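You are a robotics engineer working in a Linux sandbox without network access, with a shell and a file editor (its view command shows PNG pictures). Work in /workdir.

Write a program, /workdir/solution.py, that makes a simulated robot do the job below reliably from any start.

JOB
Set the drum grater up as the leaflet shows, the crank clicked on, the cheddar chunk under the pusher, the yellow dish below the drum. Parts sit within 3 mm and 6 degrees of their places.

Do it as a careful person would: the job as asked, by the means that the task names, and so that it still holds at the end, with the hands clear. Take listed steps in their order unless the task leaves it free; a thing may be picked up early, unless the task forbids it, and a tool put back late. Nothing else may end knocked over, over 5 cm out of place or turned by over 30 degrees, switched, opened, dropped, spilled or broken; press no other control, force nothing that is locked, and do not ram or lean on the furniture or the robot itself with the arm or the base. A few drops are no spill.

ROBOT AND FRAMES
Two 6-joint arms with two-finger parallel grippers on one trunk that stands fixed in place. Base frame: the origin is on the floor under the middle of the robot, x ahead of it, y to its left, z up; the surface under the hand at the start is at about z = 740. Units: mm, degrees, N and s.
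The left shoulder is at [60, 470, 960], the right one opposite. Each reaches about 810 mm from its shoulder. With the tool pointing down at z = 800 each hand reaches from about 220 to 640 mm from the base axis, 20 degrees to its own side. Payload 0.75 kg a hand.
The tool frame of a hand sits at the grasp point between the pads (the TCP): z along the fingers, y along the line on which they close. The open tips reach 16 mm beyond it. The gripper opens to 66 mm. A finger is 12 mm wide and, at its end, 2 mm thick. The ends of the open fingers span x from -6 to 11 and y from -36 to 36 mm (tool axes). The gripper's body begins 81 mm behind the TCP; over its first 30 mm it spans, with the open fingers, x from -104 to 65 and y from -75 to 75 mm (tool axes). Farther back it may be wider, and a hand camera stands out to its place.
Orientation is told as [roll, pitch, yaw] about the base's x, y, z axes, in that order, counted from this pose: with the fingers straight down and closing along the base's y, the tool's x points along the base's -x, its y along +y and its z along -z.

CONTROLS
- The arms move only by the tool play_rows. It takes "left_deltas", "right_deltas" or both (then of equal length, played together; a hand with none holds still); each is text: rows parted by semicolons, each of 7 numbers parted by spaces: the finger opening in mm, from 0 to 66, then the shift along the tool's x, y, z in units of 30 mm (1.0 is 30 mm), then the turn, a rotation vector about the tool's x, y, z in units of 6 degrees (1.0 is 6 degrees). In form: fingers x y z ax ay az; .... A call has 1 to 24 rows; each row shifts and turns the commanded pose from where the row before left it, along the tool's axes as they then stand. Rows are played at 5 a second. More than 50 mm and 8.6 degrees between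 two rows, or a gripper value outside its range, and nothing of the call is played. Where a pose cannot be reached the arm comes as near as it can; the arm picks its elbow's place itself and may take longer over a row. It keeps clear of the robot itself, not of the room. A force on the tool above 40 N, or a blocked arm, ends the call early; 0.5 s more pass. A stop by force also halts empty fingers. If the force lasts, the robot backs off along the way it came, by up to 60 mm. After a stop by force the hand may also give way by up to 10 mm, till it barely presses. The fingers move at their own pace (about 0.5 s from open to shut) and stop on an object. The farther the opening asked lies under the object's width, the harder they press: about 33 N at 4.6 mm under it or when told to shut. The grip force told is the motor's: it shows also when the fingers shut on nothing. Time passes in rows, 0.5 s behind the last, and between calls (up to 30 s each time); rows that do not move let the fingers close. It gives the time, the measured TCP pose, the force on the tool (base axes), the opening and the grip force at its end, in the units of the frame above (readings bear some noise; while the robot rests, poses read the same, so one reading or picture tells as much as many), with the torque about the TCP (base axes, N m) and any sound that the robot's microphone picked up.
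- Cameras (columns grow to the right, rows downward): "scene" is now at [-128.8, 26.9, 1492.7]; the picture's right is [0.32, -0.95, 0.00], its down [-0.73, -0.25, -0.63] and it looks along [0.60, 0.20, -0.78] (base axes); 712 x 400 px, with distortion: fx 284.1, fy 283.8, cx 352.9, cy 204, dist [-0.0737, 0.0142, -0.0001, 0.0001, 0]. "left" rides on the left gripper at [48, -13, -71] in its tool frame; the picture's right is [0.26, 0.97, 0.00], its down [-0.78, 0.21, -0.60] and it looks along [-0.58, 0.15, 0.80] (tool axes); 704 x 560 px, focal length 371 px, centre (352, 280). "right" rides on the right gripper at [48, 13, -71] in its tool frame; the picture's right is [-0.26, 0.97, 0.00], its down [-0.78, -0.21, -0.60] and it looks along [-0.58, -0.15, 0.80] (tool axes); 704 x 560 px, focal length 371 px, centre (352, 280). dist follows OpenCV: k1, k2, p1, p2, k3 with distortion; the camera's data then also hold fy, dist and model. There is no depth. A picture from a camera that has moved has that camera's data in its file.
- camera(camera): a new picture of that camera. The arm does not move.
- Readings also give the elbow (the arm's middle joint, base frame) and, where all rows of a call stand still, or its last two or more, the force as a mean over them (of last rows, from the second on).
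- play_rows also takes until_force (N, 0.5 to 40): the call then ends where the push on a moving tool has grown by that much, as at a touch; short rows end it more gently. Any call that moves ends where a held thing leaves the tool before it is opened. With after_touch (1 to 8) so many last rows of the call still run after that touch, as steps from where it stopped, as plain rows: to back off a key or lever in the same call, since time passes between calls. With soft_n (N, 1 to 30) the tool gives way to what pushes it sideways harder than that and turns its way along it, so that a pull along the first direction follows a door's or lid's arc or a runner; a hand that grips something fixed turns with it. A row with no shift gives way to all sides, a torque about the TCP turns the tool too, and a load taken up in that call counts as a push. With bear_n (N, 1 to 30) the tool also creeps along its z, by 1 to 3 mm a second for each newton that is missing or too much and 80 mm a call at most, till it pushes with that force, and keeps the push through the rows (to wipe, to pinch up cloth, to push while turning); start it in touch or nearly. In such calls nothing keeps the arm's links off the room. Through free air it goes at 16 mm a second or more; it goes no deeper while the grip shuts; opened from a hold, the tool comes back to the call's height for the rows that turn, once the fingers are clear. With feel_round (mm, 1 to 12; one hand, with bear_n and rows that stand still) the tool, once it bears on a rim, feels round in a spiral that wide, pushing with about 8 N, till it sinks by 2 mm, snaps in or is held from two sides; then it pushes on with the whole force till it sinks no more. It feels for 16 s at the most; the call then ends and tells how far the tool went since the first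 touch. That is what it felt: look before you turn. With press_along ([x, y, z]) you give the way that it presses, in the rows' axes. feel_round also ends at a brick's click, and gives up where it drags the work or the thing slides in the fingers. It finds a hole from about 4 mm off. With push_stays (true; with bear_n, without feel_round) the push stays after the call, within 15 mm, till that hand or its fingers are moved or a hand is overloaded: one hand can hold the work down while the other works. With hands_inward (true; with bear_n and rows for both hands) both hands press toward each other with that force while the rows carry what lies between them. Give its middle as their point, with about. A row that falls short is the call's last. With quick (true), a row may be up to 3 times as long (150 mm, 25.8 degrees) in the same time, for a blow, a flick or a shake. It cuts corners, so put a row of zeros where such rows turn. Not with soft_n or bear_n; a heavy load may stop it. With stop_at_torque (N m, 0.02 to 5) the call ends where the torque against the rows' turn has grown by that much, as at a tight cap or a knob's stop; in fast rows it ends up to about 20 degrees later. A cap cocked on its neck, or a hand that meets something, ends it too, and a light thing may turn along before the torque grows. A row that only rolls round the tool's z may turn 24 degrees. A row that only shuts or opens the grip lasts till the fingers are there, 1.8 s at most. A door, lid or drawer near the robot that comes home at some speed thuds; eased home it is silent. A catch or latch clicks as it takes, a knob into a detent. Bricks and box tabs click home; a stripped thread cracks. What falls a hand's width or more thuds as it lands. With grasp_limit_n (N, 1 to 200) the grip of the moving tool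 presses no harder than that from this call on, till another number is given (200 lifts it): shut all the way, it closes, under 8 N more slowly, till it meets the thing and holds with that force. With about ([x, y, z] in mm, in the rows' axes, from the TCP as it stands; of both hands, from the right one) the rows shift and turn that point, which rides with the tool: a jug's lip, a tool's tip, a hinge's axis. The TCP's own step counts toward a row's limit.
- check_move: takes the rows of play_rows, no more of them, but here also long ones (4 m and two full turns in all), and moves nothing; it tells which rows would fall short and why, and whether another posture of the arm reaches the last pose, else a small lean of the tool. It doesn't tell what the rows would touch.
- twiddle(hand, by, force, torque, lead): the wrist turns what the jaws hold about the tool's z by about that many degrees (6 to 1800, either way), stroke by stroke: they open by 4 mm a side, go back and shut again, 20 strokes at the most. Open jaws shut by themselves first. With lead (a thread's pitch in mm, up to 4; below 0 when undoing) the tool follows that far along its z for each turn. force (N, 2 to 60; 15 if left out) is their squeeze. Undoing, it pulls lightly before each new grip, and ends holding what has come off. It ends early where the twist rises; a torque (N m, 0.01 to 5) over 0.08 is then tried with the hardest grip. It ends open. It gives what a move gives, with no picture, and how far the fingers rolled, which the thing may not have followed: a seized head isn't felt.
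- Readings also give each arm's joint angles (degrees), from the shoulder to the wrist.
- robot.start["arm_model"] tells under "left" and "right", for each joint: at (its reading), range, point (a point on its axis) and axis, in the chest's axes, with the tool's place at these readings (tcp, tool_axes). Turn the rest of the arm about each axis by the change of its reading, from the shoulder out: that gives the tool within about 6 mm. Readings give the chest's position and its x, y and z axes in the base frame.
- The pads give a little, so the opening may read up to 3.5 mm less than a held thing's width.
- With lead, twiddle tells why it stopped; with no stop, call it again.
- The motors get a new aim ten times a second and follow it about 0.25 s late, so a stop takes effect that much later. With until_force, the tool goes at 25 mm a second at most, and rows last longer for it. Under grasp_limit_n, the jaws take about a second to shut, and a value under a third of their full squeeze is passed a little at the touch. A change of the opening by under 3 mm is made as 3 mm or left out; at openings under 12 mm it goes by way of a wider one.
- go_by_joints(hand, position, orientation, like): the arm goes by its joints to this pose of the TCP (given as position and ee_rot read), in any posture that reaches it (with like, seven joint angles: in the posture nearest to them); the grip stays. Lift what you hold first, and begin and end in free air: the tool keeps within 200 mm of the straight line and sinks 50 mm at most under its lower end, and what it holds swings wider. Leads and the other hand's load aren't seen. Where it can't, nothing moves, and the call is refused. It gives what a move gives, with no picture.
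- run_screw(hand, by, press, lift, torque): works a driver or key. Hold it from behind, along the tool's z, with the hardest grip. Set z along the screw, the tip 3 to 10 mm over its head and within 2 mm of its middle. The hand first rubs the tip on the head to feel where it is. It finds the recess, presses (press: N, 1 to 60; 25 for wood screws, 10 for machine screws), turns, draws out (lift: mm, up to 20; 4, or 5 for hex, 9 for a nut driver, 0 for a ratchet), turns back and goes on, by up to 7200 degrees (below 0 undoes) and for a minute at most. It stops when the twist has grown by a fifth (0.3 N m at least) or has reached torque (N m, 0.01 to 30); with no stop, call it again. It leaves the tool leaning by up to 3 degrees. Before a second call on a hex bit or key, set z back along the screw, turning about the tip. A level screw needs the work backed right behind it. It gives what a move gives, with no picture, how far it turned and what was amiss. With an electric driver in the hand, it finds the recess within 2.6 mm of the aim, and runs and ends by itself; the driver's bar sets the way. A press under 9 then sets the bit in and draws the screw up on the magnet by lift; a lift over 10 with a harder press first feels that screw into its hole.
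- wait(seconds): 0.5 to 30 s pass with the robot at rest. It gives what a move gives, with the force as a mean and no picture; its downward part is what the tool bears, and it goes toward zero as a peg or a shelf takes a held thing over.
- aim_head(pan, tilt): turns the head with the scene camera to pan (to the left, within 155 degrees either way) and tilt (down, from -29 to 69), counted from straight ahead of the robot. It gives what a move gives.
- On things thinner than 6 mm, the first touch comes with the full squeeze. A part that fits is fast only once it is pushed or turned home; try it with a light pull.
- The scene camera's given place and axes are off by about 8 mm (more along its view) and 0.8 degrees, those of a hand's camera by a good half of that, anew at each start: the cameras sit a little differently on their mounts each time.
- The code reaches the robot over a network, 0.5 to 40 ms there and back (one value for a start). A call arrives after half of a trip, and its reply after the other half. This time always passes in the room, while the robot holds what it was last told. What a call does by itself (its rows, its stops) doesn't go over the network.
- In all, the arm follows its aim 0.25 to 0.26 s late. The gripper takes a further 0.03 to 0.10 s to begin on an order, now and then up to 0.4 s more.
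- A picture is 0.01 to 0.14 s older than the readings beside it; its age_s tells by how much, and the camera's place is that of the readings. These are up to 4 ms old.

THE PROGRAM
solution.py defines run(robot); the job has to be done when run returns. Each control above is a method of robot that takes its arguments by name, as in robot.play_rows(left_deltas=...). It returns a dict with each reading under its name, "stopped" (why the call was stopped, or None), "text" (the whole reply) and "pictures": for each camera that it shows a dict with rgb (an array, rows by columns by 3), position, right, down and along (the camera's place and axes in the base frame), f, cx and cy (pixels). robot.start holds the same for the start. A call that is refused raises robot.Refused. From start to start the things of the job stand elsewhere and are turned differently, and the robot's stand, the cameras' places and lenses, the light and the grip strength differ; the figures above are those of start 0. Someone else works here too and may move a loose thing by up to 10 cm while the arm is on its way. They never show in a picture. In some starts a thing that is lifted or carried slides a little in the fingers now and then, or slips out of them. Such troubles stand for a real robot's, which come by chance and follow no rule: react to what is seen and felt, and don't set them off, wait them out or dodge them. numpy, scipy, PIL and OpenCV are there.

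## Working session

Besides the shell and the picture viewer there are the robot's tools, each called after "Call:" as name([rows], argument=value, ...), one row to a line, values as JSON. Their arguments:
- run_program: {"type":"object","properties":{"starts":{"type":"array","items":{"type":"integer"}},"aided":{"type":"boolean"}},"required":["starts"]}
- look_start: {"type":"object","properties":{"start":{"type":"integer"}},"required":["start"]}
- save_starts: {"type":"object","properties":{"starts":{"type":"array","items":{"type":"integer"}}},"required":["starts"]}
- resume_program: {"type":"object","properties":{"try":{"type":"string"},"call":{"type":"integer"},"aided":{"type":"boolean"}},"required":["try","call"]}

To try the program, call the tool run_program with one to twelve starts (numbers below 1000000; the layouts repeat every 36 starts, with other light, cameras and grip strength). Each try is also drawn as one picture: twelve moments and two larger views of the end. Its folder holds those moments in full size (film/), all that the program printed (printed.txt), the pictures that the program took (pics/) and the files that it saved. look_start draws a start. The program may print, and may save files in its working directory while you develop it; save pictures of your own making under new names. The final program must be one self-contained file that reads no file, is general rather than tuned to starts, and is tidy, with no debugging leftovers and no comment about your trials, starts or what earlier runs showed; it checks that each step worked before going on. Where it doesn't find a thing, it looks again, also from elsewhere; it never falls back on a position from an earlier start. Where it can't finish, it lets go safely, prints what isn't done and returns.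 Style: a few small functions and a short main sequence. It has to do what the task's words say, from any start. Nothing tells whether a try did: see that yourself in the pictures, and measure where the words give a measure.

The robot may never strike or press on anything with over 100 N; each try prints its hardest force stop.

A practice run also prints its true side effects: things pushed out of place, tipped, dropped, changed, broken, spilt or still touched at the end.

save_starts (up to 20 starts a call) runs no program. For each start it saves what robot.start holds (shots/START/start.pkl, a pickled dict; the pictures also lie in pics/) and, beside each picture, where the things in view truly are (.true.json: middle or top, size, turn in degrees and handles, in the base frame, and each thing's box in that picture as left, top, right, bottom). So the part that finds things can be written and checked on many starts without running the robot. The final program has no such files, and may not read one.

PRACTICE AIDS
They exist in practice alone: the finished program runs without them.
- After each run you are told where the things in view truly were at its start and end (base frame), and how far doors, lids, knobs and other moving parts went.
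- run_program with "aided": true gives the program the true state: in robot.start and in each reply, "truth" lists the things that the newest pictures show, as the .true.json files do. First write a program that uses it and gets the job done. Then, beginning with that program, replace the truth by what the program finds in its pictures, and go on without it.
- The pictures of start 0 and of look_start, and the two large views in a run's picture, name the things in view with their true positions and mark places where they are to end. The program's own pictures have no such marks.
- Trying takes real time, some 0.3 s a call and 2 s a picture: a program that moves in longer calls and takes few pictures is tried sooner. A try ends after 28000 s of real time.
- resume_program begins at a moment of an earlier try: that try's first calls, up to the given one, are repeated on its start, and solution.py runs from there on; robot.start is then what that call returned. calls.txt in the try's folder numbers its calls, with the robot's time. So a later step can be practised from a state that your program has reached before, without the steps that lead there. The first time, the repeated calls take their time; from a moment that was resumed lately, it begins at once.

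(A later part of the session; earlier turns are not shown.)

```bash
cd /workdir && cat src/c_parts.py src/d_belief.py src/e_vision.py
```

```text
# ---------------------------------------------------------------------------------------------------------------- parts

SHAPES = {
    "base": Shape(
        ("teal", block(100, 52, 29.8, 0, 15.8, steps=7)),
        ("teal", lathe([(40, 15.8), (40, 19), (36.6, 19), (36.6, 15.8)], shift(-50))),
        ("teal", loft([(22.1, 20.2, 3.6, 15.8), (22.1, 20.2, 3.6, 40), (15.2, 13.2, 0, 40), (15.2, 13.2, 0, 15.8)],
                      shift(40)))),
    "housing": Shape(
        ("teal", lathe([(28.4, -40), (32.9, -40), (32.9, 40), (8.4, 40), (8.4, 36), (28.4, 36), (28.4, -40)],
                       shift(z=55) @ turn(y=90))),
        ("teal", loft([(24.8, 20.8, 2.7, 77), (24.8, 20.8, 2.7, 101), (20.9, 16.8, 0, 101), (20.9, 16.8, 0, 77)])),
        ("teal", loft([(0, 0, 0, 21), (15.3, 13.3, 0, 21), (15.3, 13.3, 0, 0), (20.8, 19, 2.6, 0), (20.8, 19, 2.6, 31)]))),
    "dish": Shape(("yellow", lathe([(0, 0), (34.1, 0), (43.1, 43), (41.7, 43), (32.3, 4.7), (0, 4.7)]))),
    "drum": Shape(
        ("white", lathe([(25, 14.8), (25, 0), (27.8, 0), (27.8, 14.8), (25, 14.8)])),
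        ("steel", lathe([(25, 84.2), (25, 14.8), (27.8, 14.8), (27.8, 84.2)])),
        ("white", lathe([(0, 84.2), (27.9, 84.2), (27.9, 88.8), (26.2, 90.4), (0, 90.4)])),
        ("white", lathe([(7.4, 90.4), (7.4, 95.9), (0, 95.9)], steps=5)),
        ("white", block(4.7, 4.7, 0, 95.9, 110))),
    "crank": Shape(
        ("white", loft([(0, 0, 0, 15), (5.4, 5.4, 0, 15), (5.4, 5.4, 0, 0), (12.1, 12.1, 8, 0), (12.1, 12.1, 8, 18.9),
                        (0, 0, 0, 18.9)], steps=5)),
        ("white", block(36.75, 9.1, 8.5, 0, 9, shift(41.75), steps=5)),
        ("teal", lathe([(8.35, 9), (11.4, 40.3), (8.1, 46), (0, 46)], shift(68.2), steps=6))),
    "cheddar": Shape(("orange", block(18.4, 14.2, 0, 0, 42))),
    "pusher": Shape(("white", block(20.2, 16.05, 0, 0, 56.2)), ("white", block(26, 22, 7.35, 56.2, 66))),
    "column": Shape(("white", loft([(0, 0, 0, 0), (14, 12, 0, 0), (15, 13, 0, 1), (15, 13, 0, 74), (14, 12, 0, 75),
                                    (0, 0, 0, 75)]))),
    "chute": Shape(("clear", loft([(25.55, 21.7, 0, 0), (28.5, 24.5, 3, 0), (28.5, 24.5, 3, 11.8), (24.4, 20.4, 2.7, 11.8),
                                   (24.4, 20.4, 2.7, 60), (21.2, 17.2, 0, 60), (21.2, 17.2, 0, 12.1),
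                                   (25.55, 21.7, 0, 12.1), (25.55, 21.7, 0, 0)]))),
}


def box_pinches(x, y, heights, tip=10, cost=0.0):
    """Pinches across both widths of a box: the pads' frame, the width, how far the tips reach beyond, and a cost."""
    return [(shift(z=z) @ turn(z=angle), width, tip, cost) for z in heights for angle, width in ((90, x), (0, y))]


PINCHES = {
    "base": box_pinches(44.3, 40.3, [31]),
    "column": box_pinches(30, 26, [18, 37.5, 57], 12),
    "housing": box_pinches(49.7, 41.6, [96], 7)[:1] + box_pinches(49.7, 41.6, [93], 9)[1:] + box_pinches(41.7, 38, [10], 8, 1),
    "drum": [(shift(z=z) @ turn(z=angle), 55.6, tip, cost) for angle in range(0, 180, 15)
             for z, tip, cost in ((4, 4, 3), (22, 9, 0.6), (34, 9, 0), (42, 9, 0), (50, 9, 0), (66, 9, 0))],
    "crank": [(shift(z=15) @ turn(z=90), 24.2, 6, 0), (shift(z=12), 24.2, 8, 0), (shift(34, 0, 4.5) @ turn(x=90), 9, 6, 0),
              (shift(34, 0, 6), 18.2, 4, 0)],
    "cheddar": box_pinches(38, 30, [9, 21, 33], 9),
    "chute": box_pinches(48.9, 40.9, [30, 46], 12),
    "pusher": box_pinches(52, 44, [61], 7) + box_pinches(40.4, 32.1, [22, 42], 10, 0.3),
    "dish": [(turn(z=angle) @ shift(0, 39.9, 33) @ turn(x=-12.8), 2, 9, 0) for angle in range(0, 360, 20)],
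}


def box_turns(height=None):
    """The turns that leave a box as it was; given its height, also those that swap its ends."""
    turns = turn(z=[0, 180])
    return turns if height is None else np.r_[turns, turns @ shift(z=height) @ turn(x=180)]


SYMMETRIES = {"base": turn(z=[0]), "housing": turn(z=[0]), "crank": turn(z=[0]), "column": box_turns(75),
              "cheddar": box_turns(42), "chute": box_turns(), "pusher": box_turns(), "drum": turn(z=[0, 90, 180, 270]),
              "dish": turn(z=np.arange(0, 360, 20))}


@dataclass
class Seat:
    """Where a part belongs in its host, how far it is guided on its way there, and how much play it then has."""
    host: str
    pose: np.ndarray
    depth: float
    play: tuple
    out: tuple = (0, 0, 1)
    aside: tuple = (0, 0, 0)
    spins: tuple = (0,)

    @property
    def entry(self):
        """The offset from the seat at which the free way ends."""
        return np.multiply(self.out, self.depth + 25) + self.aside


SEATS = {
    "column": Seat("base", shift(40, 0, 16), 24, (0.15, 0.15, 0.2, 0.4, 0.4, 0.4)),
    "housing": Seat("column", shift(z=55), 20, (0.2, 0.2, 0.3, 0.6, 0.6, 0.6)),
    "drum": Seat("housing", shift(-54.4, 0, 55) @ turn(y=90), 76, (0.4, 0.4, 0.8, 0.4, 0.4, 3), out=(-1, 0, 0),
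                 spins=tuple(range(0, 90, 15))),
    "crank": Seat("drum", shift(z=96), 14, (0.3, 0.3, 0.5, 1, 1, 3), spins=(0, 90, 180, 270)),
    "cheddar": Seat("housing", shift(z=83), 18, (1, 1, 0.5, 2, 3, 2)),
    "chute": Seat("housing", shift(z=89), 36, (0.4, 0.4, 0.3, 0.4, 0.4, 1)),
    "pusher": Seat("chute", shift(z=36), 24, (0.6, 0.6, 1, 1.2, 1.2, 1.2)),
    "dish": Seat("base", shift(-50, 0, 15.8), 3.5, (1.3, 1.3, 0.3, 0.4, 0.4, 3), aside=(-25, 0, 0)),
}


@cache
def rests_of(name):
    """Poses, centred over the origin, in which a part lies still on a level top; the one on its foot comes first."""
    shape, found = SHAPES[name], []
    corners = shape.corners - shape.surface[0].mean(0)
    for down in np.unique(ConvexHull(corners).equations[:, :3].round(4), axis=0):
        pose = np.eye(4)
        pose[:3, :3] = Rotation.align_vectors([0, 0, -1], down)[0].as_matrix()
        feet = placed(pose, corners)
        height = -feet[:, 2].min()
        margin = -ConvexHull(feet[feet[:, 2] < 0.3 - height, :2], qhull_options="QJ").equations[:, 2].max()
        centre = placed(pose, shape.centre[None])[0]
        found.append((margin / height + (down[2] < -0.999), down, shift(-centre[0], -centre[1], -placed(pose, shape.corners)[:, 2].min()) @ pose))
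    rests = []
    for steadiness, down, pose in sorted(found, key=lambda entry: -entry[0]):
        if steadiness > 0.09 and all((SYMMETRIES[name][:, :3, :3] @ down @ rest[2, :3]).min() > -0.7 for rest in rests):
            rests.append(pose)
    return np.array(rests)


# --------------------------------------------------------------------------------------------------------------- belief

@dataclass
class Frame:
    parent: str
    slot: slice
    rest: np.ndarray
    error: np.ndarray = field(default_factory=lambda: np.eye(4))


class Belief:
    """A tree of frames that hang from the room, with one covariance over the errors of all of them."""

    def __init__(self):
        self.frames, self.cov = {}, np.zeros((0, 0))

    def put(self, name, parent, pose, sigma):
        """Sets a frame afresh, independent of all others."""
        if name in self.frames:
            slot = self.frames[name].slot
        else:
            slot = slice(len(self.cov), len(self.cov) + 6)
            self.cov = np.pad(self.cov, (0, 6))
        self.frames[name] = Frame(parent, slot, pose)
        self.cov[slot], self.cov[:, slot] = 0, 0
        self.loosen(name, sigma)

    def loosen(self, name, sigma, axes_of=None):
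        """Adds uncertainty to a frame, along its own axes or those of the pose axes_of."""
        slot = self.frames[name].slot
        carry = np.eye(6) if axes_of is None else adjoint(inv(self.pose(name)) @ axes_of)
        self.cov[slot, slot] += carry @ np.diag(np.square(sigma)) @ carry.T

    def fade(self, name, keep, sigma):
        """Forgets part of a frame's error."""
        frame = self.frames[name]
        frame.error = se3(keep * log6(frame.error))
        self.cov[frame.slot] *= keep
        self.cov[:, frame.slot] *= keep
        self.loosen(name, np.multiply(sigma, np.sqrt(1 - keep ** 2)))

    def chain(self, name):
        """A frame's pose in the room, and how its twist depends on the errors."""
        pose, jacobian = np.eye(4), np.zeros((6, len(self.cov)))
        while name != "room":
            frame = self.frames[name]
            jacobian[:, frame.slot] = adjoint(inv(pose))
            pose, name = frame.rest @ frame.error @ pose, frame.parent
        return pose, jacobian

    def pose(self, name, seen_from="room"):
        if seen_from != "room":
            return inv(self.pose(seen_from)) @ self.pose(name)
        frame = self.frames.get(name)
        return np.eye(4) if name == "room" else self.pose(frame.parent) @ frame.rest @ frame.error

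    def relative(self, name, seen_from):
        """Pose of one frame in another, with its jacobian and covariance."""
        (pose, jacobian), (origin, origin_jacobian) = self.chain(name), self.chain(seen_from)
        jacobian = jacobian - adjoint(inv(pose) @ origin) @ origin_jacobian
        return inv(origin) @ pose, jacobian, jacobian @ self.cov @ jacobian.T

    def attach(self, name, parent):
        """Hangs a frame from another parent, leaving it where it is."""
        pose, jacobian, _ = self.relative(name, parent)
        slot = self.frames[name].slot
        self.cov[slot] = jacobian @ self.cov
        self.cov[:, slot] = self.cov @ jacobian.T
        self.frames[name] = Frame(parent, slot, pose)

    def fuse(self, jacobian, before, twist, after):
        """Takes in that a relative pose, with covariance before, has been found to be off by twist, with covariance after."""
        gain = solve(before, jacobian @ self.cov).T
        self.cov -= gain @ (before - after) @ gain.T
        self.cov = (self.cov + self.cov.T) / 2
        for frame, step in zip(self.frames.values(), se3((gain @ twist).reshape(-1, 6))):
            frame.error = frame.error @ step

    def hold_to(self, name, seen_from, pose, sigma, axes_of=None):
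        """Takes in that a frame lies at this pose in another, to within sigma along its own axes or those of axes_of."""
        now, jacobian, cov = self.relative(name, seen_from)
        carry = np.eye(6) if axes_of is None else adjoint(inv(self.pose(name)) @ axes_of)
        before = cov + carry @ np.diag(np.square(sigma)) @ carry.T
        self.fuse(jacobian, before, log6(inv(now) @ pose), 0 * before)


# --------------------------------------------------------------------------------------------------------------- vision

DIRECTIONS = 8


class Picture:
    """A picture without distortion, and what stood between its camera and the parts."""

    def __init__(self, camera, shot, joints, gaps):
        self.camera, self.joints, self.gaps = camera, joints, gaps
        rgb, self.f, self.centre = shot["rgb"], shot["f"], np.array([shot["cx"], shot["cy"]]) - 0.5
        if "dist" in shot:
            lens = np.array([[self.f, 0, self.centre[0]], [0, shot["fy"], self.centre[1]], [0, 0, 1]])
            self.f, self.centre = 1.5 * self.f, 1.5 * self.centre
            ideal = np.array([[self.f, 0, self.centre[0]], [0, self.f, self.centre[1]], [0, 0, 1]])
            size = (rgb.shape[1] * 3 // 2, rgb.shape[0] * 3 // 2)
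            maps = cv2.initUndistortRectifyMap(lens, np.array(shot["dist"]), None, ideal, size, cv2.CV_32FC1)
            rgb = cv2.remap(rgb, *maps, cv2.INTER_CUBIC)
        self.rgb, self.size = rgb, np.array(rgb.shape[1::-1])

    @cached_property
    def tones(self):
        """Brightness and two colour differences, all logarithmic."""
        logs = np.log(cv2.GaussianBlur(self.rgb.astype(np.float32), (0, 0), 0.7) + 25)
        return cv2.transform(logs, np.array([[1 / 3, 1 / 3, 1 / 3], [1, 0, -1], [-0.58, 1.16, -0.58]]))

    @cached_property
    def edge_maps(self):
        """How clearly an edge of each direction passes near each pixel, with a narrow and a wide tolerance."""
        gx, gy = (cv2.Sobel(self.tones, cv2.CV_32F, *order, scale=1 / 8) for order in ((1, 0), (0, 1)))
        xx, xy, yy = (cv2.transform(a * b, np.ones((1, 3))) for a, b in ((gx, gx), (gx, gy), (gy, gy)))
        angles = np.arange(DIRECTIONS) * np.pi / DIRECTIONS
        slopes = [np.sqrt(np.abs(xx * c * c + 2 * xy * c * s + yy * s * s))
                  for c, s in zip(np.cos(angles).tolist(), np.sin(angles).tolist())]
        edges = [np.maximum(slope - 1.5 * slopes[k - DIRECTIONS // 2] - 0.008, 0) for k, slope in enumerate(slopes)]
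        edges = [edge / (edge + 0.02) for edge in edges]
        return [np.array([cv2.GaussianBlur(cv2.dilate(edge, np.ones((size, size))), (0, 0), blur) for edge in edges])
                for size, blur in ((1, 1), (5, 2.5))]

    def project(self, points):
        return points[..., :2] / np.maximum(points[..., 2:], 5) * self.f + self.centre

    def covers(self, points):
        pixels = self.project(points)
        return (points[..., 2] > 20) & (pixels > 4).all(-1) & (pixels < self.size - 5).all(-1)

    def edge_pixels(self, view, points, directions):
        """Where edge points fall in the picture, and the edges' normals there."""
        pixels = self.project(placed(view, points))
        along = unit(self.project(placed(view, points + 0.1 * directions)) - pixels)
        return pixels, along[..., ::-1] * [-1, 1]

    def read(self, maps, layers, pixels):
        columns, rows = np.moveaxis(np.clip(np.rint(pixels), 0, self.size - 1).astype(int), -1, 0)
        return maps[layers, rows, columns]

    def edge_support(self, views, points, directions, wide):
        pixels, normals = self.edge_pixels(views, points, directions)
        layers = np.rint(np.arctan2(normals[..., 1], normals[..., 0]) * DIRECTIONS / np.pi).astype(int) % DIRECTIONS
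        return self.read(self.edge_maps[wide], layers, pixels)

    def nearest_edges(self, pixels, normals, reach):
        """Offset along each normal to the edge that suits best, and how clear that edge is."""
        steps = np.arange(-np.ceil(reach) - 1.5, np.ceil(reach) + 1.6, 0.5)
        lines = pixels[:, None] + normals[:, None] * steps[:, None]
        beside = (normals[:, ::-1] * [-1.5, 1.5])[:, None]
        tones = sum(cv2.remap(self.tones, (lines + k * beside).astype(np.float32), None, cv2.INTER_LINEAR,
                              borderMode=cv2.BORDER_REPLICATE) for k in (-1, 0, 1)) / 3
        slope = norm(tones[:, 3:] - tones[:, :-3], axis=2)
        before, here, after, offsets = slope[:, :-2], slope[:, 1:-1], slope[:, 2:], steps[2:-3] + 0.25
        merit = (here > before) * (here >= after) * here / (here + 0.06) * np.exp(-2 * (offsets / reach) ** 2)
        best = np.arange(len(pixels)), merit.argmax(1)
        nudge = 0.25 * (before - after)[best] / np.minimum((before - 2 * here + after)[best], -1e-6)
        return offsets[best[1]] + np.clip(nudge, -0.5, 0.5), np.clip((here[best] - 0.02) / 0.06, 0, 1) * (merit[best] > 0)


def behind_faces(points, faces):
    """Which points lie behind any of the triangles, all in the camera's frame."""
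    normals = np.cross(faces[:, 1] - faces[:, 0], faces[:, 2] - faces[:, 0])
    depths = (normals * faces[:, 0]).sum(1)
    faces, normals, depths = (a[depths < 0].astype(np.float32) for a in (faces, normals, depths))
    nearer = (points - unit(points)).astype(np.float32)
    covered = nearer @ normals.T < depths
    for k in range(3):
        covered &= nearer @ np.cross(faces[:, k - 1], faces[:, k]).T <= 0
    return covered.any(1)


def behind_balls(points, centres, radii):
    along = unit(points) @ centres.T
    return ((along > 0) & (along < norm(points, axis=1)[:, None]) & ((centres ** 2).sum(1) - along ** 2 < radii ** 2)).any(1)


def outline(shape, view, count, creases=True):
    """About count points on the edges that a camera sees of a shape at the pose view, and the edges' directions."""
    ends, faces, crease = shape.edges
    front = (shape.normals * (inv(view)[:3, 3] - shape.faces[:, 0])).sum(1) > 0
    ends = ends[(front[faces].sum(1) == 1) | (creases & crease & front[faces].any(1))]
    rays = unit(placed(view, ends))
    lengths = norm(rays[:, 1] - rays[:, 0], axis=1) + 1e-9
    marks = (np.arange(count) + 0.5) / count * lengths.sum()
    index = np.searchsorted(lengths.cumsum(), marks)
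    spans = ends[index, 1] - ends[index, 0]
    points = ends[index, 1] - spans * ((lengths.cumsum()[index] - marks) / lengths[index])[:, None]
    seen = ~behind_faces(placed(view, points), placed(view, shape.faces))
    return points[seen], unit(spans[seen])


def pixel_jacobian(picture, view, points, normals):
    """How far edge points move along their normals with a twist of their shape."""
    seen = placed(view, points)
    pull = np.c_[normals, -(normals * seen[:, :2]).sum(1) / seen[:, 2]] * picture.f / seen[:, 2:] @ view[:3, :3]
    return np.c_[pull, np.radians(np.cross(points, pull))]


def search_twist(score, cov, count=1500):
    """The twist with the best score among those that the covariance allows, by ever narrower sampling."""
    root, mean, spread = np.linalg.cholesky(cov), np.zeros(6), 1.3 * np.eye(6)
    for stage in range(7):
        draws = mean + RANDOM.standard_normal((count if stage == 0 else 400, 6)) @ spread.T
        merit = 60 * score(se3(draws @ root.T), stage < 4) - 0.5 * (draws ** 2).sum(1)
        best = draws[np.argsort(-merit)[:20]]
        mean = best[:1 if stage < 2 else 5].mean(0)
        spread = np.linalg.cholesky(0.7 * np.cov(best.T) + 0.05 * spread @ spread.T)
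    return root @ mean


def fit_edges(picture, view, points, directions, cov, twist):
    """Refines a twist till the edge points lie on edges; gives it, its covariance and the share of points that do."""
    scale = picture.f / np.median(placed(view, points)[:, 2])
    slack = np.hypot(0.45, 0.22 * scale)
    for reach in (3 + 3 * slack, 2 + 2 * slack, 1.5 + 1.5 * slack):
        now = view @ se3(twist)
        pixels, normals = picture.edge_pixels(now, points, directions)
        offsets, clarity = picture.nearest_edges(pixels, normals, reach)
        jacobian, step = pixel_jacobian(picture, now, points, normals), np.zeros(6)
        for _ in range(4):
            misses = offsets - jacobian @ step
            weighted = jacobian.T * clarity / (1 + (misses / (0.3 * reach)) ** 2) / (slack ** 2 * max(len(points) / 14, 4))
            after = inv(weighted @ jacobian + inv(cov))
            step = after @ (weighted @ offsets - solve(cov, twist))
        twist = twist + step
    return twist, after, np.mean(np.sqrt(clarity) * (np.abs(offsets - jacobian @ step) < 1.8 * slack))
```

```bash
cd /workdir && cat src/f_world.py src/h_plan.py
```

```text
# ---------------------------------------------------------------------------------------------------------------- world

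WOBBLE = np.array([0.35, 0.35, 0.35, 0.12, 0.12, 0.12])
MODEL_ERROR = np.diag(np.square([0.12, 0.12, 0.12, 0.2, 0.2, 0.2]))
ON_TABLE = np.array([1e3, 1e3, 0.2, 0.2, 0.2, 1e3])


class World(Belief):
    """The belief about the arms, the cameras and the parts, and how pictures correct it."""

    def __init__(self):
        super().__init__()
        self.joints, self.gaps, self.parts, self.fixtures = {}, {}, [], np.zeros((0, 3))
        self.put("scene camera", "room", np.eye(4), [5, 5, 9, 0.6, 0.6, 0.6])
        for side in SIDES:
            self.put(f"{side} 0", "room", SHOULDERS[side], [4, 4, 4, 0.4, 0.4, 0.4])
            for joint, sigma in enumerate((0.5, 0.6, 0.7, 2.7, 2.7, 2.7)):
                self.put(f"{side} {joint + 1}", f"{side} {joint}", np.eye(4), sigma * JOINT_AXES[joint])
            self.put(side, f"{side} 6", FLANGE, WOBBLE)
            self.put(f"{side} camera", side, MOUNTS[side], [3, 3, 5.5, 0.3, 0.3, 0.3])

    def set_arms(self, joints, gaps):
        for side, q in joints.items():
            travel = norm(q - self.joints.get(side, q))
            self.fade(side, np.exp(-travel / 12), WOBBLE)
            for joint, step in enumerate(joint_steps(q)):
                self.frames[f"{side} {joint + 1}"].rest = step
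        self.joints, self.gaps = {**self.joints, **joints}, {**self.gaps, **gaps}

    def offsets(self, side):
        """True joint angles less their readings."""
        return (log6(np.array([self.frames[f"{side} {joint + 1}"].error for joint in range(6)])) * JOINT_AXES).sum(1)

    def joints_for(self, side, tool):
        """What the joints read when the tool truly is at this pose."""
        return inverse(inv(self.pose(f"{side} 0")) @ tool @ inv(self.frames[side].error)) - self.offsets(side)

    def tool_at(self, side, q):
        return self.pose(f"{side} 0") @ forward(q + self.offsets(side)) @ self.frames[side].error

    def balls(self, side, q=None, gap=None):
        q, gap = self.joints[side] if q is None else q, self.gaps[side] if gap is None else gap
        return placed(self.pose(f"{side} 0"), arm_balls(q + self.offsets(side), gap))

    def held_by(self, side):
        return next((name for name in self.parts if self.frames[name].parent == side), None)

    def add_part(self, name, pose, sigma):
        self.put(name, "room", pose, sigma)
        self.parts = [part for part in SHAPES if part in self.parts or part == name]

    def take(self, name, side, grasp):
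        """The shut fingers have centred the part between their pads."""
        pads = self.pose(side) @ shift(3, 0, 8)
        self.attach(name, side)
        self.loosen(name, [0.7, 3, 0.7, 2, 1.5, 2], pads)
        self.hold_to(name, side, inv(grasp.pose), [1e3, 0.4, 1e3, 1, 1e3, 1], pads)

    def seat(self, name, seat):
        self.put(name, seat.host, seat.pose, seat.play)

    def shake(self):
        """Allows for what a hand's work on the grater may have shifted."""
        self.loosen("base", [0.7, 0.7, 0, 0, 0, 0.4])
        for name in self.parts:
            if self.frames[name].parent in SHAPES:
                self.fade(name, 0.6, SEATS[name].play)

    def set_down(self, name):
        """The part has been let go on the table and has settled in its nearest rest."""
        self.attach(name, "room")
        self.loosen(name, [2, 2, 2, 2, 2, 2], shift(*placed(self.pose(name), SHAPES[name].centre[None])[0]))
        self.stand(name)

    def stand(self, name):
        pose, shape = self.pose(name), SHAPES[name]
        ups = (rests_of(name)[:, None] @ SYMMETRIES[name])[..., 2, :3].reshape(-1, 3)
        up = pose[:3, :3] @ ups[np.argmax(ups @ pose[2, :3])]
        if name == "drum" and abs(pose[2, 2]) < 0.7:
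            up = unit([0, 0, 1] - pose[2, 2] * pose[:3, 2])
        centre = shift(*placed(pose, shape.centre[None])[0])
        level = centre @ turn(*np.degrees(np.cross(up, [0, 0, 1]))) @ inv(centre) @ pose
        level[2, 3] += TABLE - placed(level, shape.corners)[:, 2].min()
        self.hold_to(name, "room", level, ON_TABLE * (4 if name == "crank" else 1), centre)

    def unhidden(self, points, camera, but=None, eye=None):
        """Which points, given in the camera's frame, nothing hides from it; eye is its pose if that is to be another."""
        room = inv(self.pose(camera) if eye is None else eye)
        faces, hidden, bulky = [], np.zeros(len(points), bool), BALL_RADII > 12
        for side in SIDES:
            own = camera.startswith(side)
            faces.append(placed(self.pose(side, camera) if own else room @ self.pose(side), fingers(self.gaps[side], 1.5).faces))
            if not own:
                hidden |= behind_balls(points, placed(room, self.balls(side)[bulky]), BALL_RADII[bulky] + 6)
        for name in self.parts:
            shape, view = SHAPES[name], room @ self.pose(name)
            in_line = norm(np.cross(unit(points), placed(view, shape.centre[None])), axis=1) < shape.radius
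            if name not in (but, "chute") and in_line.any():
                faces.append(placed(view, shape.faces))
        return ~hidden & ~behind_faces(points, np.concatenate(faces))

    def edges_in(self, picture, name, view, count):
        """Points on those edges of a part that the picture should show if the part were at the pose view."""
        points, directions = outline(SHAPES[name], view, count)
        seen = placed(view, points)
        keep = picture.covers(seen) & self.unhidden(seen, picture.camera, name)
        return points[keep], directions[keep]

    def track(self, name, picture, least=0.4):
        """Fits a part to a picture and learns from a good fit; gives the fit's quality, or None if little of it shows."""
        view, jacobian, cov = self.relative(name, picture.camera)
        cov, twist = cov + MODEL_ERROR, np.zeros(6)
        points, directions = self.edges_in(picture, name, view, 160)
        if len(points) < 30:
            return None
        pull = pixel_jacobian(picture, view, points, picture.edge_pixels(view, points, directions)[1])
        if np.mean((pull @ cov * pull).sum(1)) > 2 ** 2:
            twist = search_twist(lambda steps, wide: picture.edge_support(view @ steps, points, directions, wide).mean(1), cov)
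        points, directions = self.edges_in(picture, name, view @ se3(twist), 400)
        if len(points) < 70:
            return None
        twist, after, quality = fit_edges(picture, view, points, directions, cov, twist)
        if quality >= least:
            self.fuse(jacobian, cov, twist, after)
        return quality

    def calibrate_mount(self, side, picture):
        """Learns where a hand's camera sits from the outline of the fingers."""
        view, jacobian, cov = self.relative(side, picture.camera)
        cov = cov + np.diag(np.square([0.5, 0.5, 0.5, 0.3, 0.3, 0.3]))
        points, directions = outline(fingers(self.gaps[side]), view, 700, creases=False)
        keep = (points[:, 2] > -42) & picture.covers(placed(view, points))
        points, directions = points[keep], directions[keep]
        black = cv2.erode(picture.rgb.max(2), np.ones((9, 9)))[None] < 70

        def score(steps, wide):
            support = picture.edge_support(view @ steps, points[::3], directions[::3], wide)
            return (support * picture.read(black, 0, picture.project(placed(view @ steps, points[::3])))).mean(1)

        twist, after, quality = fit_edges(picture, view, points, directions, cov, search_twist(score, cov, 8000))
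        if quality > 0.3:
            self.fuse(jacobian, cov, twist, after)
        return quality


# ------------------------------------------------------------------------------------------------------------- planning

STANDOFF = 55
DECK_EDGE = np.array([182, 838])
BALL_ROOM = 1.2 * BALL_RADII + 1.5
STRAIN_ZONE = np.array([20, 20, 45, 90, 35, 30])


def other(side):
    return "right" if side == "left" else "left"


class Obstacles:
    """What an arm has to keep clear of: the parts, the other things, and the other arm, also at the tool poses in sweep."""
    CORNER, CELL, CELLS = np.array([160, -480, TABLE]), 8, np.array([84, 140, 48])

    def __init__(self, world, without=(), arm=None, sweep=(), moved=None):
        poses = {**{name: world.pose(name) for name in world.parts}, **(moved or {})}
        clouds = [placed(pose, SHAPES[name].surface[0]) for name, pose in poses.items() if name not in without]
        self.tree = cKDTree(np.concatenate(clouds + [world.fixtures]), balanced_tree=False)
        empty = np.ones(self.CELLS, bool)
        empty[self.cells(self.tree.data)] = False
        self.rough = self.CELL * distance_transform_edt(empty)
        self.arm = [] if arm is None else world.balls(arm, world.joints_for(arm, np.array([world.pose(arm), *sweep])))

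    def cells(self, points):
        return tuple(np.moveaxis(np.clip(np.rint((points - self.CORNER) / self.CELL), 0, self.CELLS - 1).astype(int), -1, 0))

    def clearance(self, centres, radii):
        """Least free distance of each set of balls."""
        deck = norm(np.maximum(centres[..., ::2] - DECK_EDGE, 0), axis=-1)
        free = np.minimum(deck, centres[..., 2] - TABLE + 0.14 * radii)
        for balls in self.arm:
            free = np.minimum(free, (cdist(centres.reshape(-1, 3), balls) - BALL_ROOM - 10).min(1).reshape(free.shape))
        things = self.rough[self.cells(centres)]
        near = (things < np.minimum(radii + 16, 36)) & (np.minimum(free, things) - radii > -12).all(-1, keepdims=True)
        things[near] = self.tree.query(centres[near], eps=0.05)[0]
        return (np.minimum(free, things) - radii).min(-1)


def strain(q):
    """Cost of a posture, which grows toward the joint limits."""
    room = np.minimum(q - JOINT_LIMITS[0], JOINT_LIMITS[1] - q)
    return np.where(room.min(-1) < 6, np.inf, 3 * (np.maximum(1 - room / STRAIN_ZONE, 0) ** 2).sum(-1))


def spaced(corners, pace=1.0):
    """Postures along straight joint moves from corner to corner, a row apart, slower at both ends."""
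    dense = np.concatenate([np.linspace(a, b, 12)[:-1] for a, b in zip(corners, corners[1:])] + [corners[-1:]])
    tools = forward(dense)
    travel, swing = apart(tools[:-1], tools[1:])
    rows = np.r_[0, np.cumsum(np.max([travel / 30, swing / 6, np.abs(np.diff(dense, axis=0)).max(1) / 7], 0) / pace + 1e-6)]
    speeds = np.ones(int(rows[-1]) + 2)
    speeds[[0, -1]] = 0.5
    marks = speeds.cumsum() / speeds.sum() * rows[-1]
    return np.column_stack([np.interp(marks, rows, joint) for joint in dense.T])


def route(world, side, goal, gap):
    """Corners of a free way through joint space for an arm and what it holds."""
    start, load = world.joints[side], world.held_by(side)
    obstacles = Obstacles(world, [load], other(side))
    cargo = np.zeros((0, 3)) if load is None else placed(world.pose(load, side), SHAPES[load].surface[0][:80])
    radii = np.r_[BALL_ROOM, np.full(len(cargo), 5)]

    def free(q):
        return obstacles.clearance(np.concatenate([world.balls(side, q, gap), placed(world.tool_at(side, q), cargo)], -2), radii)

    def cost(corners):
        room = free(spaced(corners, 0.6))
        return np.inf if room.min() < least else len(room) + (np.maximum(25 - room, 0) ** 2).sum() / 30

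    def raised(q, height):
        return np.clip(world.joints_for(side, shift(z=height) @ world.tool_at(side, q)), *(JOINT_LIMITS + [[5], [-5]]))

    least = min(0, free(np.array([start, goal])).min() - 1)
    ways = [[start, goal]] + [[start, raised((start + goal) / 2, height), goal] for height in (50, 120)]
    ways += [[start, raised(start, up), raised(goal, down), goal] for up in (1, 60, 140) for down in (1, 60, 140)]
    for scatter in (10, 20, 35):
        costs = [cost(np.array(way)) for way in ways]
        if min(costs) < np.inf:
            return np.array(ways[np.argmin(costs)])
        ways = [[start, *(raised(q + RANDOM.normal(0, scatter, 6) * [1, 1, 1, 2, 1, 2], 60) for q in (start, goal)), goal]
                for _ in range(60)]
    raise Trouble(f"no free way for the {side} arm")


def viewpoint(world, side, points, distance, unlike=(), sweep=()):
    """A posture from which a hand's camera sees most of the points, across the lines of sight given in unlike."""
    count, target, camera = 6000, points.mean(0), f"{side} camera"
    bearing, roll = RANDOM.uniform(0, 360, (2, count))
    slant, reach = RANDOM.uniform(100, 170, count), distance * 2.4 ** RANDOM.uniform(0, 1, count)
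    eyes = shift(*target) @ turn(z=bearing) @ turn(y=slant) @ shift(z=-reach) @ turn(z=roll) @ turn(x=-19)
    q = world.joints_for(side, eyes @ world.pose(side, camera))
    costs = strain(q) / 3 + 2 * reach / distance + norm(q - world.joints[side], axis=1) / 150
    costs += sum(2.5 * (unit(target - eyes[:, :3, 3]) @ sight) ** 2 for sight in unlike)
    order = np.argsort(costs)[:min(1200, np.isfinite(costs).sum())]
    order = order[Obstacles(world, (), other(side), sweep).clearance(world.balls(side, q[order]), BALL_ROOM) > 12][:40]
    if not len(order):
        raise Trouble(f"no viewpoint for the {side} camera")
    shown = [world.unhidden(placed(inv(eyes[k]), points), camera, eye=eyes[k]).mean() for k in order]
    return q[order[np.argmin(costs[order] - 3 * np.array(shown) / (max(shown) + 1e-6))]]


@dataclass
class Grasp:
    """Tool poses in a part's frame, with the widths between the pads and a cost for each."""
    pose: np.ndarray
    width: np.ndarray
    cost: np.ndarray

    def __getitem__(self, index):
        return Grasp(self.pose[index], self.width[index], self.cost[index])

    @property
    def opening(self):
        return np.minimum(self.width + 16, OPEN)


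def approaches(pinches):
    """All ways to come at the pinches."""
    angles, flips = (values.ravel() for values in np.meshgrid(np.arange(0, 360, 15), [0, 180]))
    return Grasp(*map(np.concatenate, zip(*[
        (frame @ turn(y=angles) @ turn(z=flips) @ shift(-3, 0, tip - 16), np.full(len(angles), width), np.full(len(angles), cost))
        for frame, width, tip, cost in pinches])))


@cache
def grasps_of(name):
    """The grasps of a part that leave the open fingers clear of it."""
    grasps = approaches(PINCHES[name])
    tree = cKDTree(SHAPES[name].surface[0])
    balls = placed(grasps.pose @ shift(z=-np.arange(0, 50, 6))[:, None], hand_balls(grasps.opening))
    return grasps[(tree.query(balls)[0] - 1.1 * BALL_RADII[:balls.shape[-2]]).min((0, 2)) > 1.5]


def grasp_costs(world, side, obstacles, grasps, poses, lift):
    """Cost of each grasp on a part at each of the poses, where the hand can come at it and carry it off by lift."""
    tools = poses[:, None] @ grasps.pose
    costs = np.full(tools.shape[:2], np.inf)
    where = np.nonzero(tools[..., 2, 2] < 0.1)
    tools = tools[where]
    stations = np.array([tools, tools @ shift(z=-STANDOFF), shift(*lift) @ tools, tools @ shift(z=-15)])
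    q = world.joints_for(side, stations)
    effort = strain(q).max(0) + np.where(np.abs(q - q[0]).max((0, 2)) > 40, np.inf, 0)
    fine = np.isfinite(effort)
    where, room = tuple(index[fine] for index in where), np.full(fine.sum(), 50.0)
    for posture in q[:, fine]:
        free = room > 0
        balls = world.balls(side, posture[free], grasps.opening[where[1][free]])[:, :-5]
        room[free] = np.minimum(room[free], obstacles.clearance(balls, BALL_ROOM[:-5]))
    costs[where] = np.where(room > 0, effort[fine] + np.maximum(1 - room / 12, 0) ** 2, np.inf)
    return costs


UP = np.array([0, 0, 40.0])


def seat_poses(name, seat):
    """All poses in which a part sits right in its host."""
    return (seat.pose @ turn(z=seat.spins)[:, None] @ SYMMETRIES[name]).reshape(-1, 4, 4)


def free_spots(world, name, obstacles, count=8):
    """Places on the table, spread out but near the middle, with room for a part."""
    spots = world.table_spots
    reach = SHAPES[name].radius + 12
    room = obstacles.rough[obstacles.cells(spots[:, None] + np.outer([15, 50], [0, 0, 1]))].min(1)
    costs = norm(spots[:, :2] - [370, 0], axis=1) / 150 + (75 - np.minimum(room, 75)) / 15 + np.where(room < reach, np.inf, 0)
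    chosen = []
    while len(chosen) < count and np.isfinite(costs).any():
        chosen.append(spots[np.argmin(costs)])
        costs[norm(spots - chosen[-1], axis=1) < 60] = np.inf
    return np.array(chosen).reshape(-1, 3)


def stopovers(world, name, obstacles):
    """Poses on the table where a part can be put down to take it anew, and a cost for each."""
    rests = (rests_of(name)[:, None] @ SYMMETRIES[name]).reshape(-1, 4, 4)
    rests = rests[np.sort(np.unique(rests[:, 2, :3].round(1) + 0, axis=0, return_index=True)[1])]
    same = rests[:, 2, :3] @ world.pose(name)[2, :3] > 0.7
    spots = shift(*free_spots(world, name, obstacles).T)
    poses = spots[:, None, None] @ turn(z=np.arange(0, 360, 30))[:, None] @ rests
    costs = np.where(same | (rests[:, 2, 2] > 0.99), 0, 3) + 0.1 * np.arange(len(spots))[:, None, None]
    return poses.reshape(-1, 4, 4), np.broadcast_to(costs, poses.shape[:3]).ravel()


@dataclass
class Transfer:
    """One hand takes a part by a grasp and brings it to a pose: the goal with this index, or else a stopover."""
    side: str
    grasp: Grasp
    pose: np.ndarray
    goal: int | None


def plan_transfer(world, name, goals, entry, goal_costs=0.0, last=SIDES):
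    """The first move of the cheapest series that brings a part to one of the goals, with a hand from last at the end."""
    grasps, sides = grasps_of(name), list(SIDES)
    around = Obstacles(world, [name])

    def costs_at(poses, way):
        return np.array([grasp_costs(world, side, around, grasps, poses, way) for side in sides]) + grasps.cost / 2

    pick = costs_at(world.pose(name)[None], UP)[:, 0]
    poses, ends = goals, costs_at(goals, entry) + np.reshape(goal_costs, (-1, 1))
    ends[[side not in last for side in sides]] = np.inf
    if (pick + ends.min(1)).min() > ends.min() + 5:
        luck = RANDOM.uniform(0, 3, pick.shape[1])
        some = np.unique([np.argsort(cost + luck)[:70] for cost in (pick.min(0), ends.min((0, 1)), grasps.cost)])
        grasps, pick, direct = grasps[some], pick[:, some], ends[..., some]
        stops, stop_costs = stopovers(world, name, around)
        at_stops, ends = costs_at(stops, UP), direct
        for _ in range(3):
            onward = (at_stops + ends.min(1)[:, None]).min((0, 2), initial=np.inf) + stop_costs + 3
            poses, ends = np.r_[goals, stops], np.concatenate([direct, at_stops + onward[:, None]], 1)
    total = pick[:, None] + ends
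    if np.isinf(total.min()):
        raise Trouble(f"no way to take the {name} and bring it there")
    side, end, grasp = np.unravel_index(total.argmin(), total.shape)
    return Transfer(sides[side], grasps[grasp], poses[end], end if end < len(goals) else None)


def plan_guide(world, grasps, ways, obstacles, way_costs=0.0, sides=SIDES):
    """The best hand and grasp to lead a part, without lifting it, through the poses of one of the ways."""
    costs = np.array([grasp_costs(world, side, obstacles, grasps, ways.reshape(-1, 4, 4), np.zeros(3)) for side in sides])
    total = costs.reshape(len(sides), *ways.shape[:2], -1).max(2) + grasps.cost + np.reshape(way_costs, (-1, 1))
    if np.isinf(total.min()):
        raise Trouble("no hand can get at it")
    side, way, grasp = np.unravel_index(total.argmin(), total.shape)
    return Transfer(list(sides)[side], grasps[grasp], ways[way, -1], way)
```

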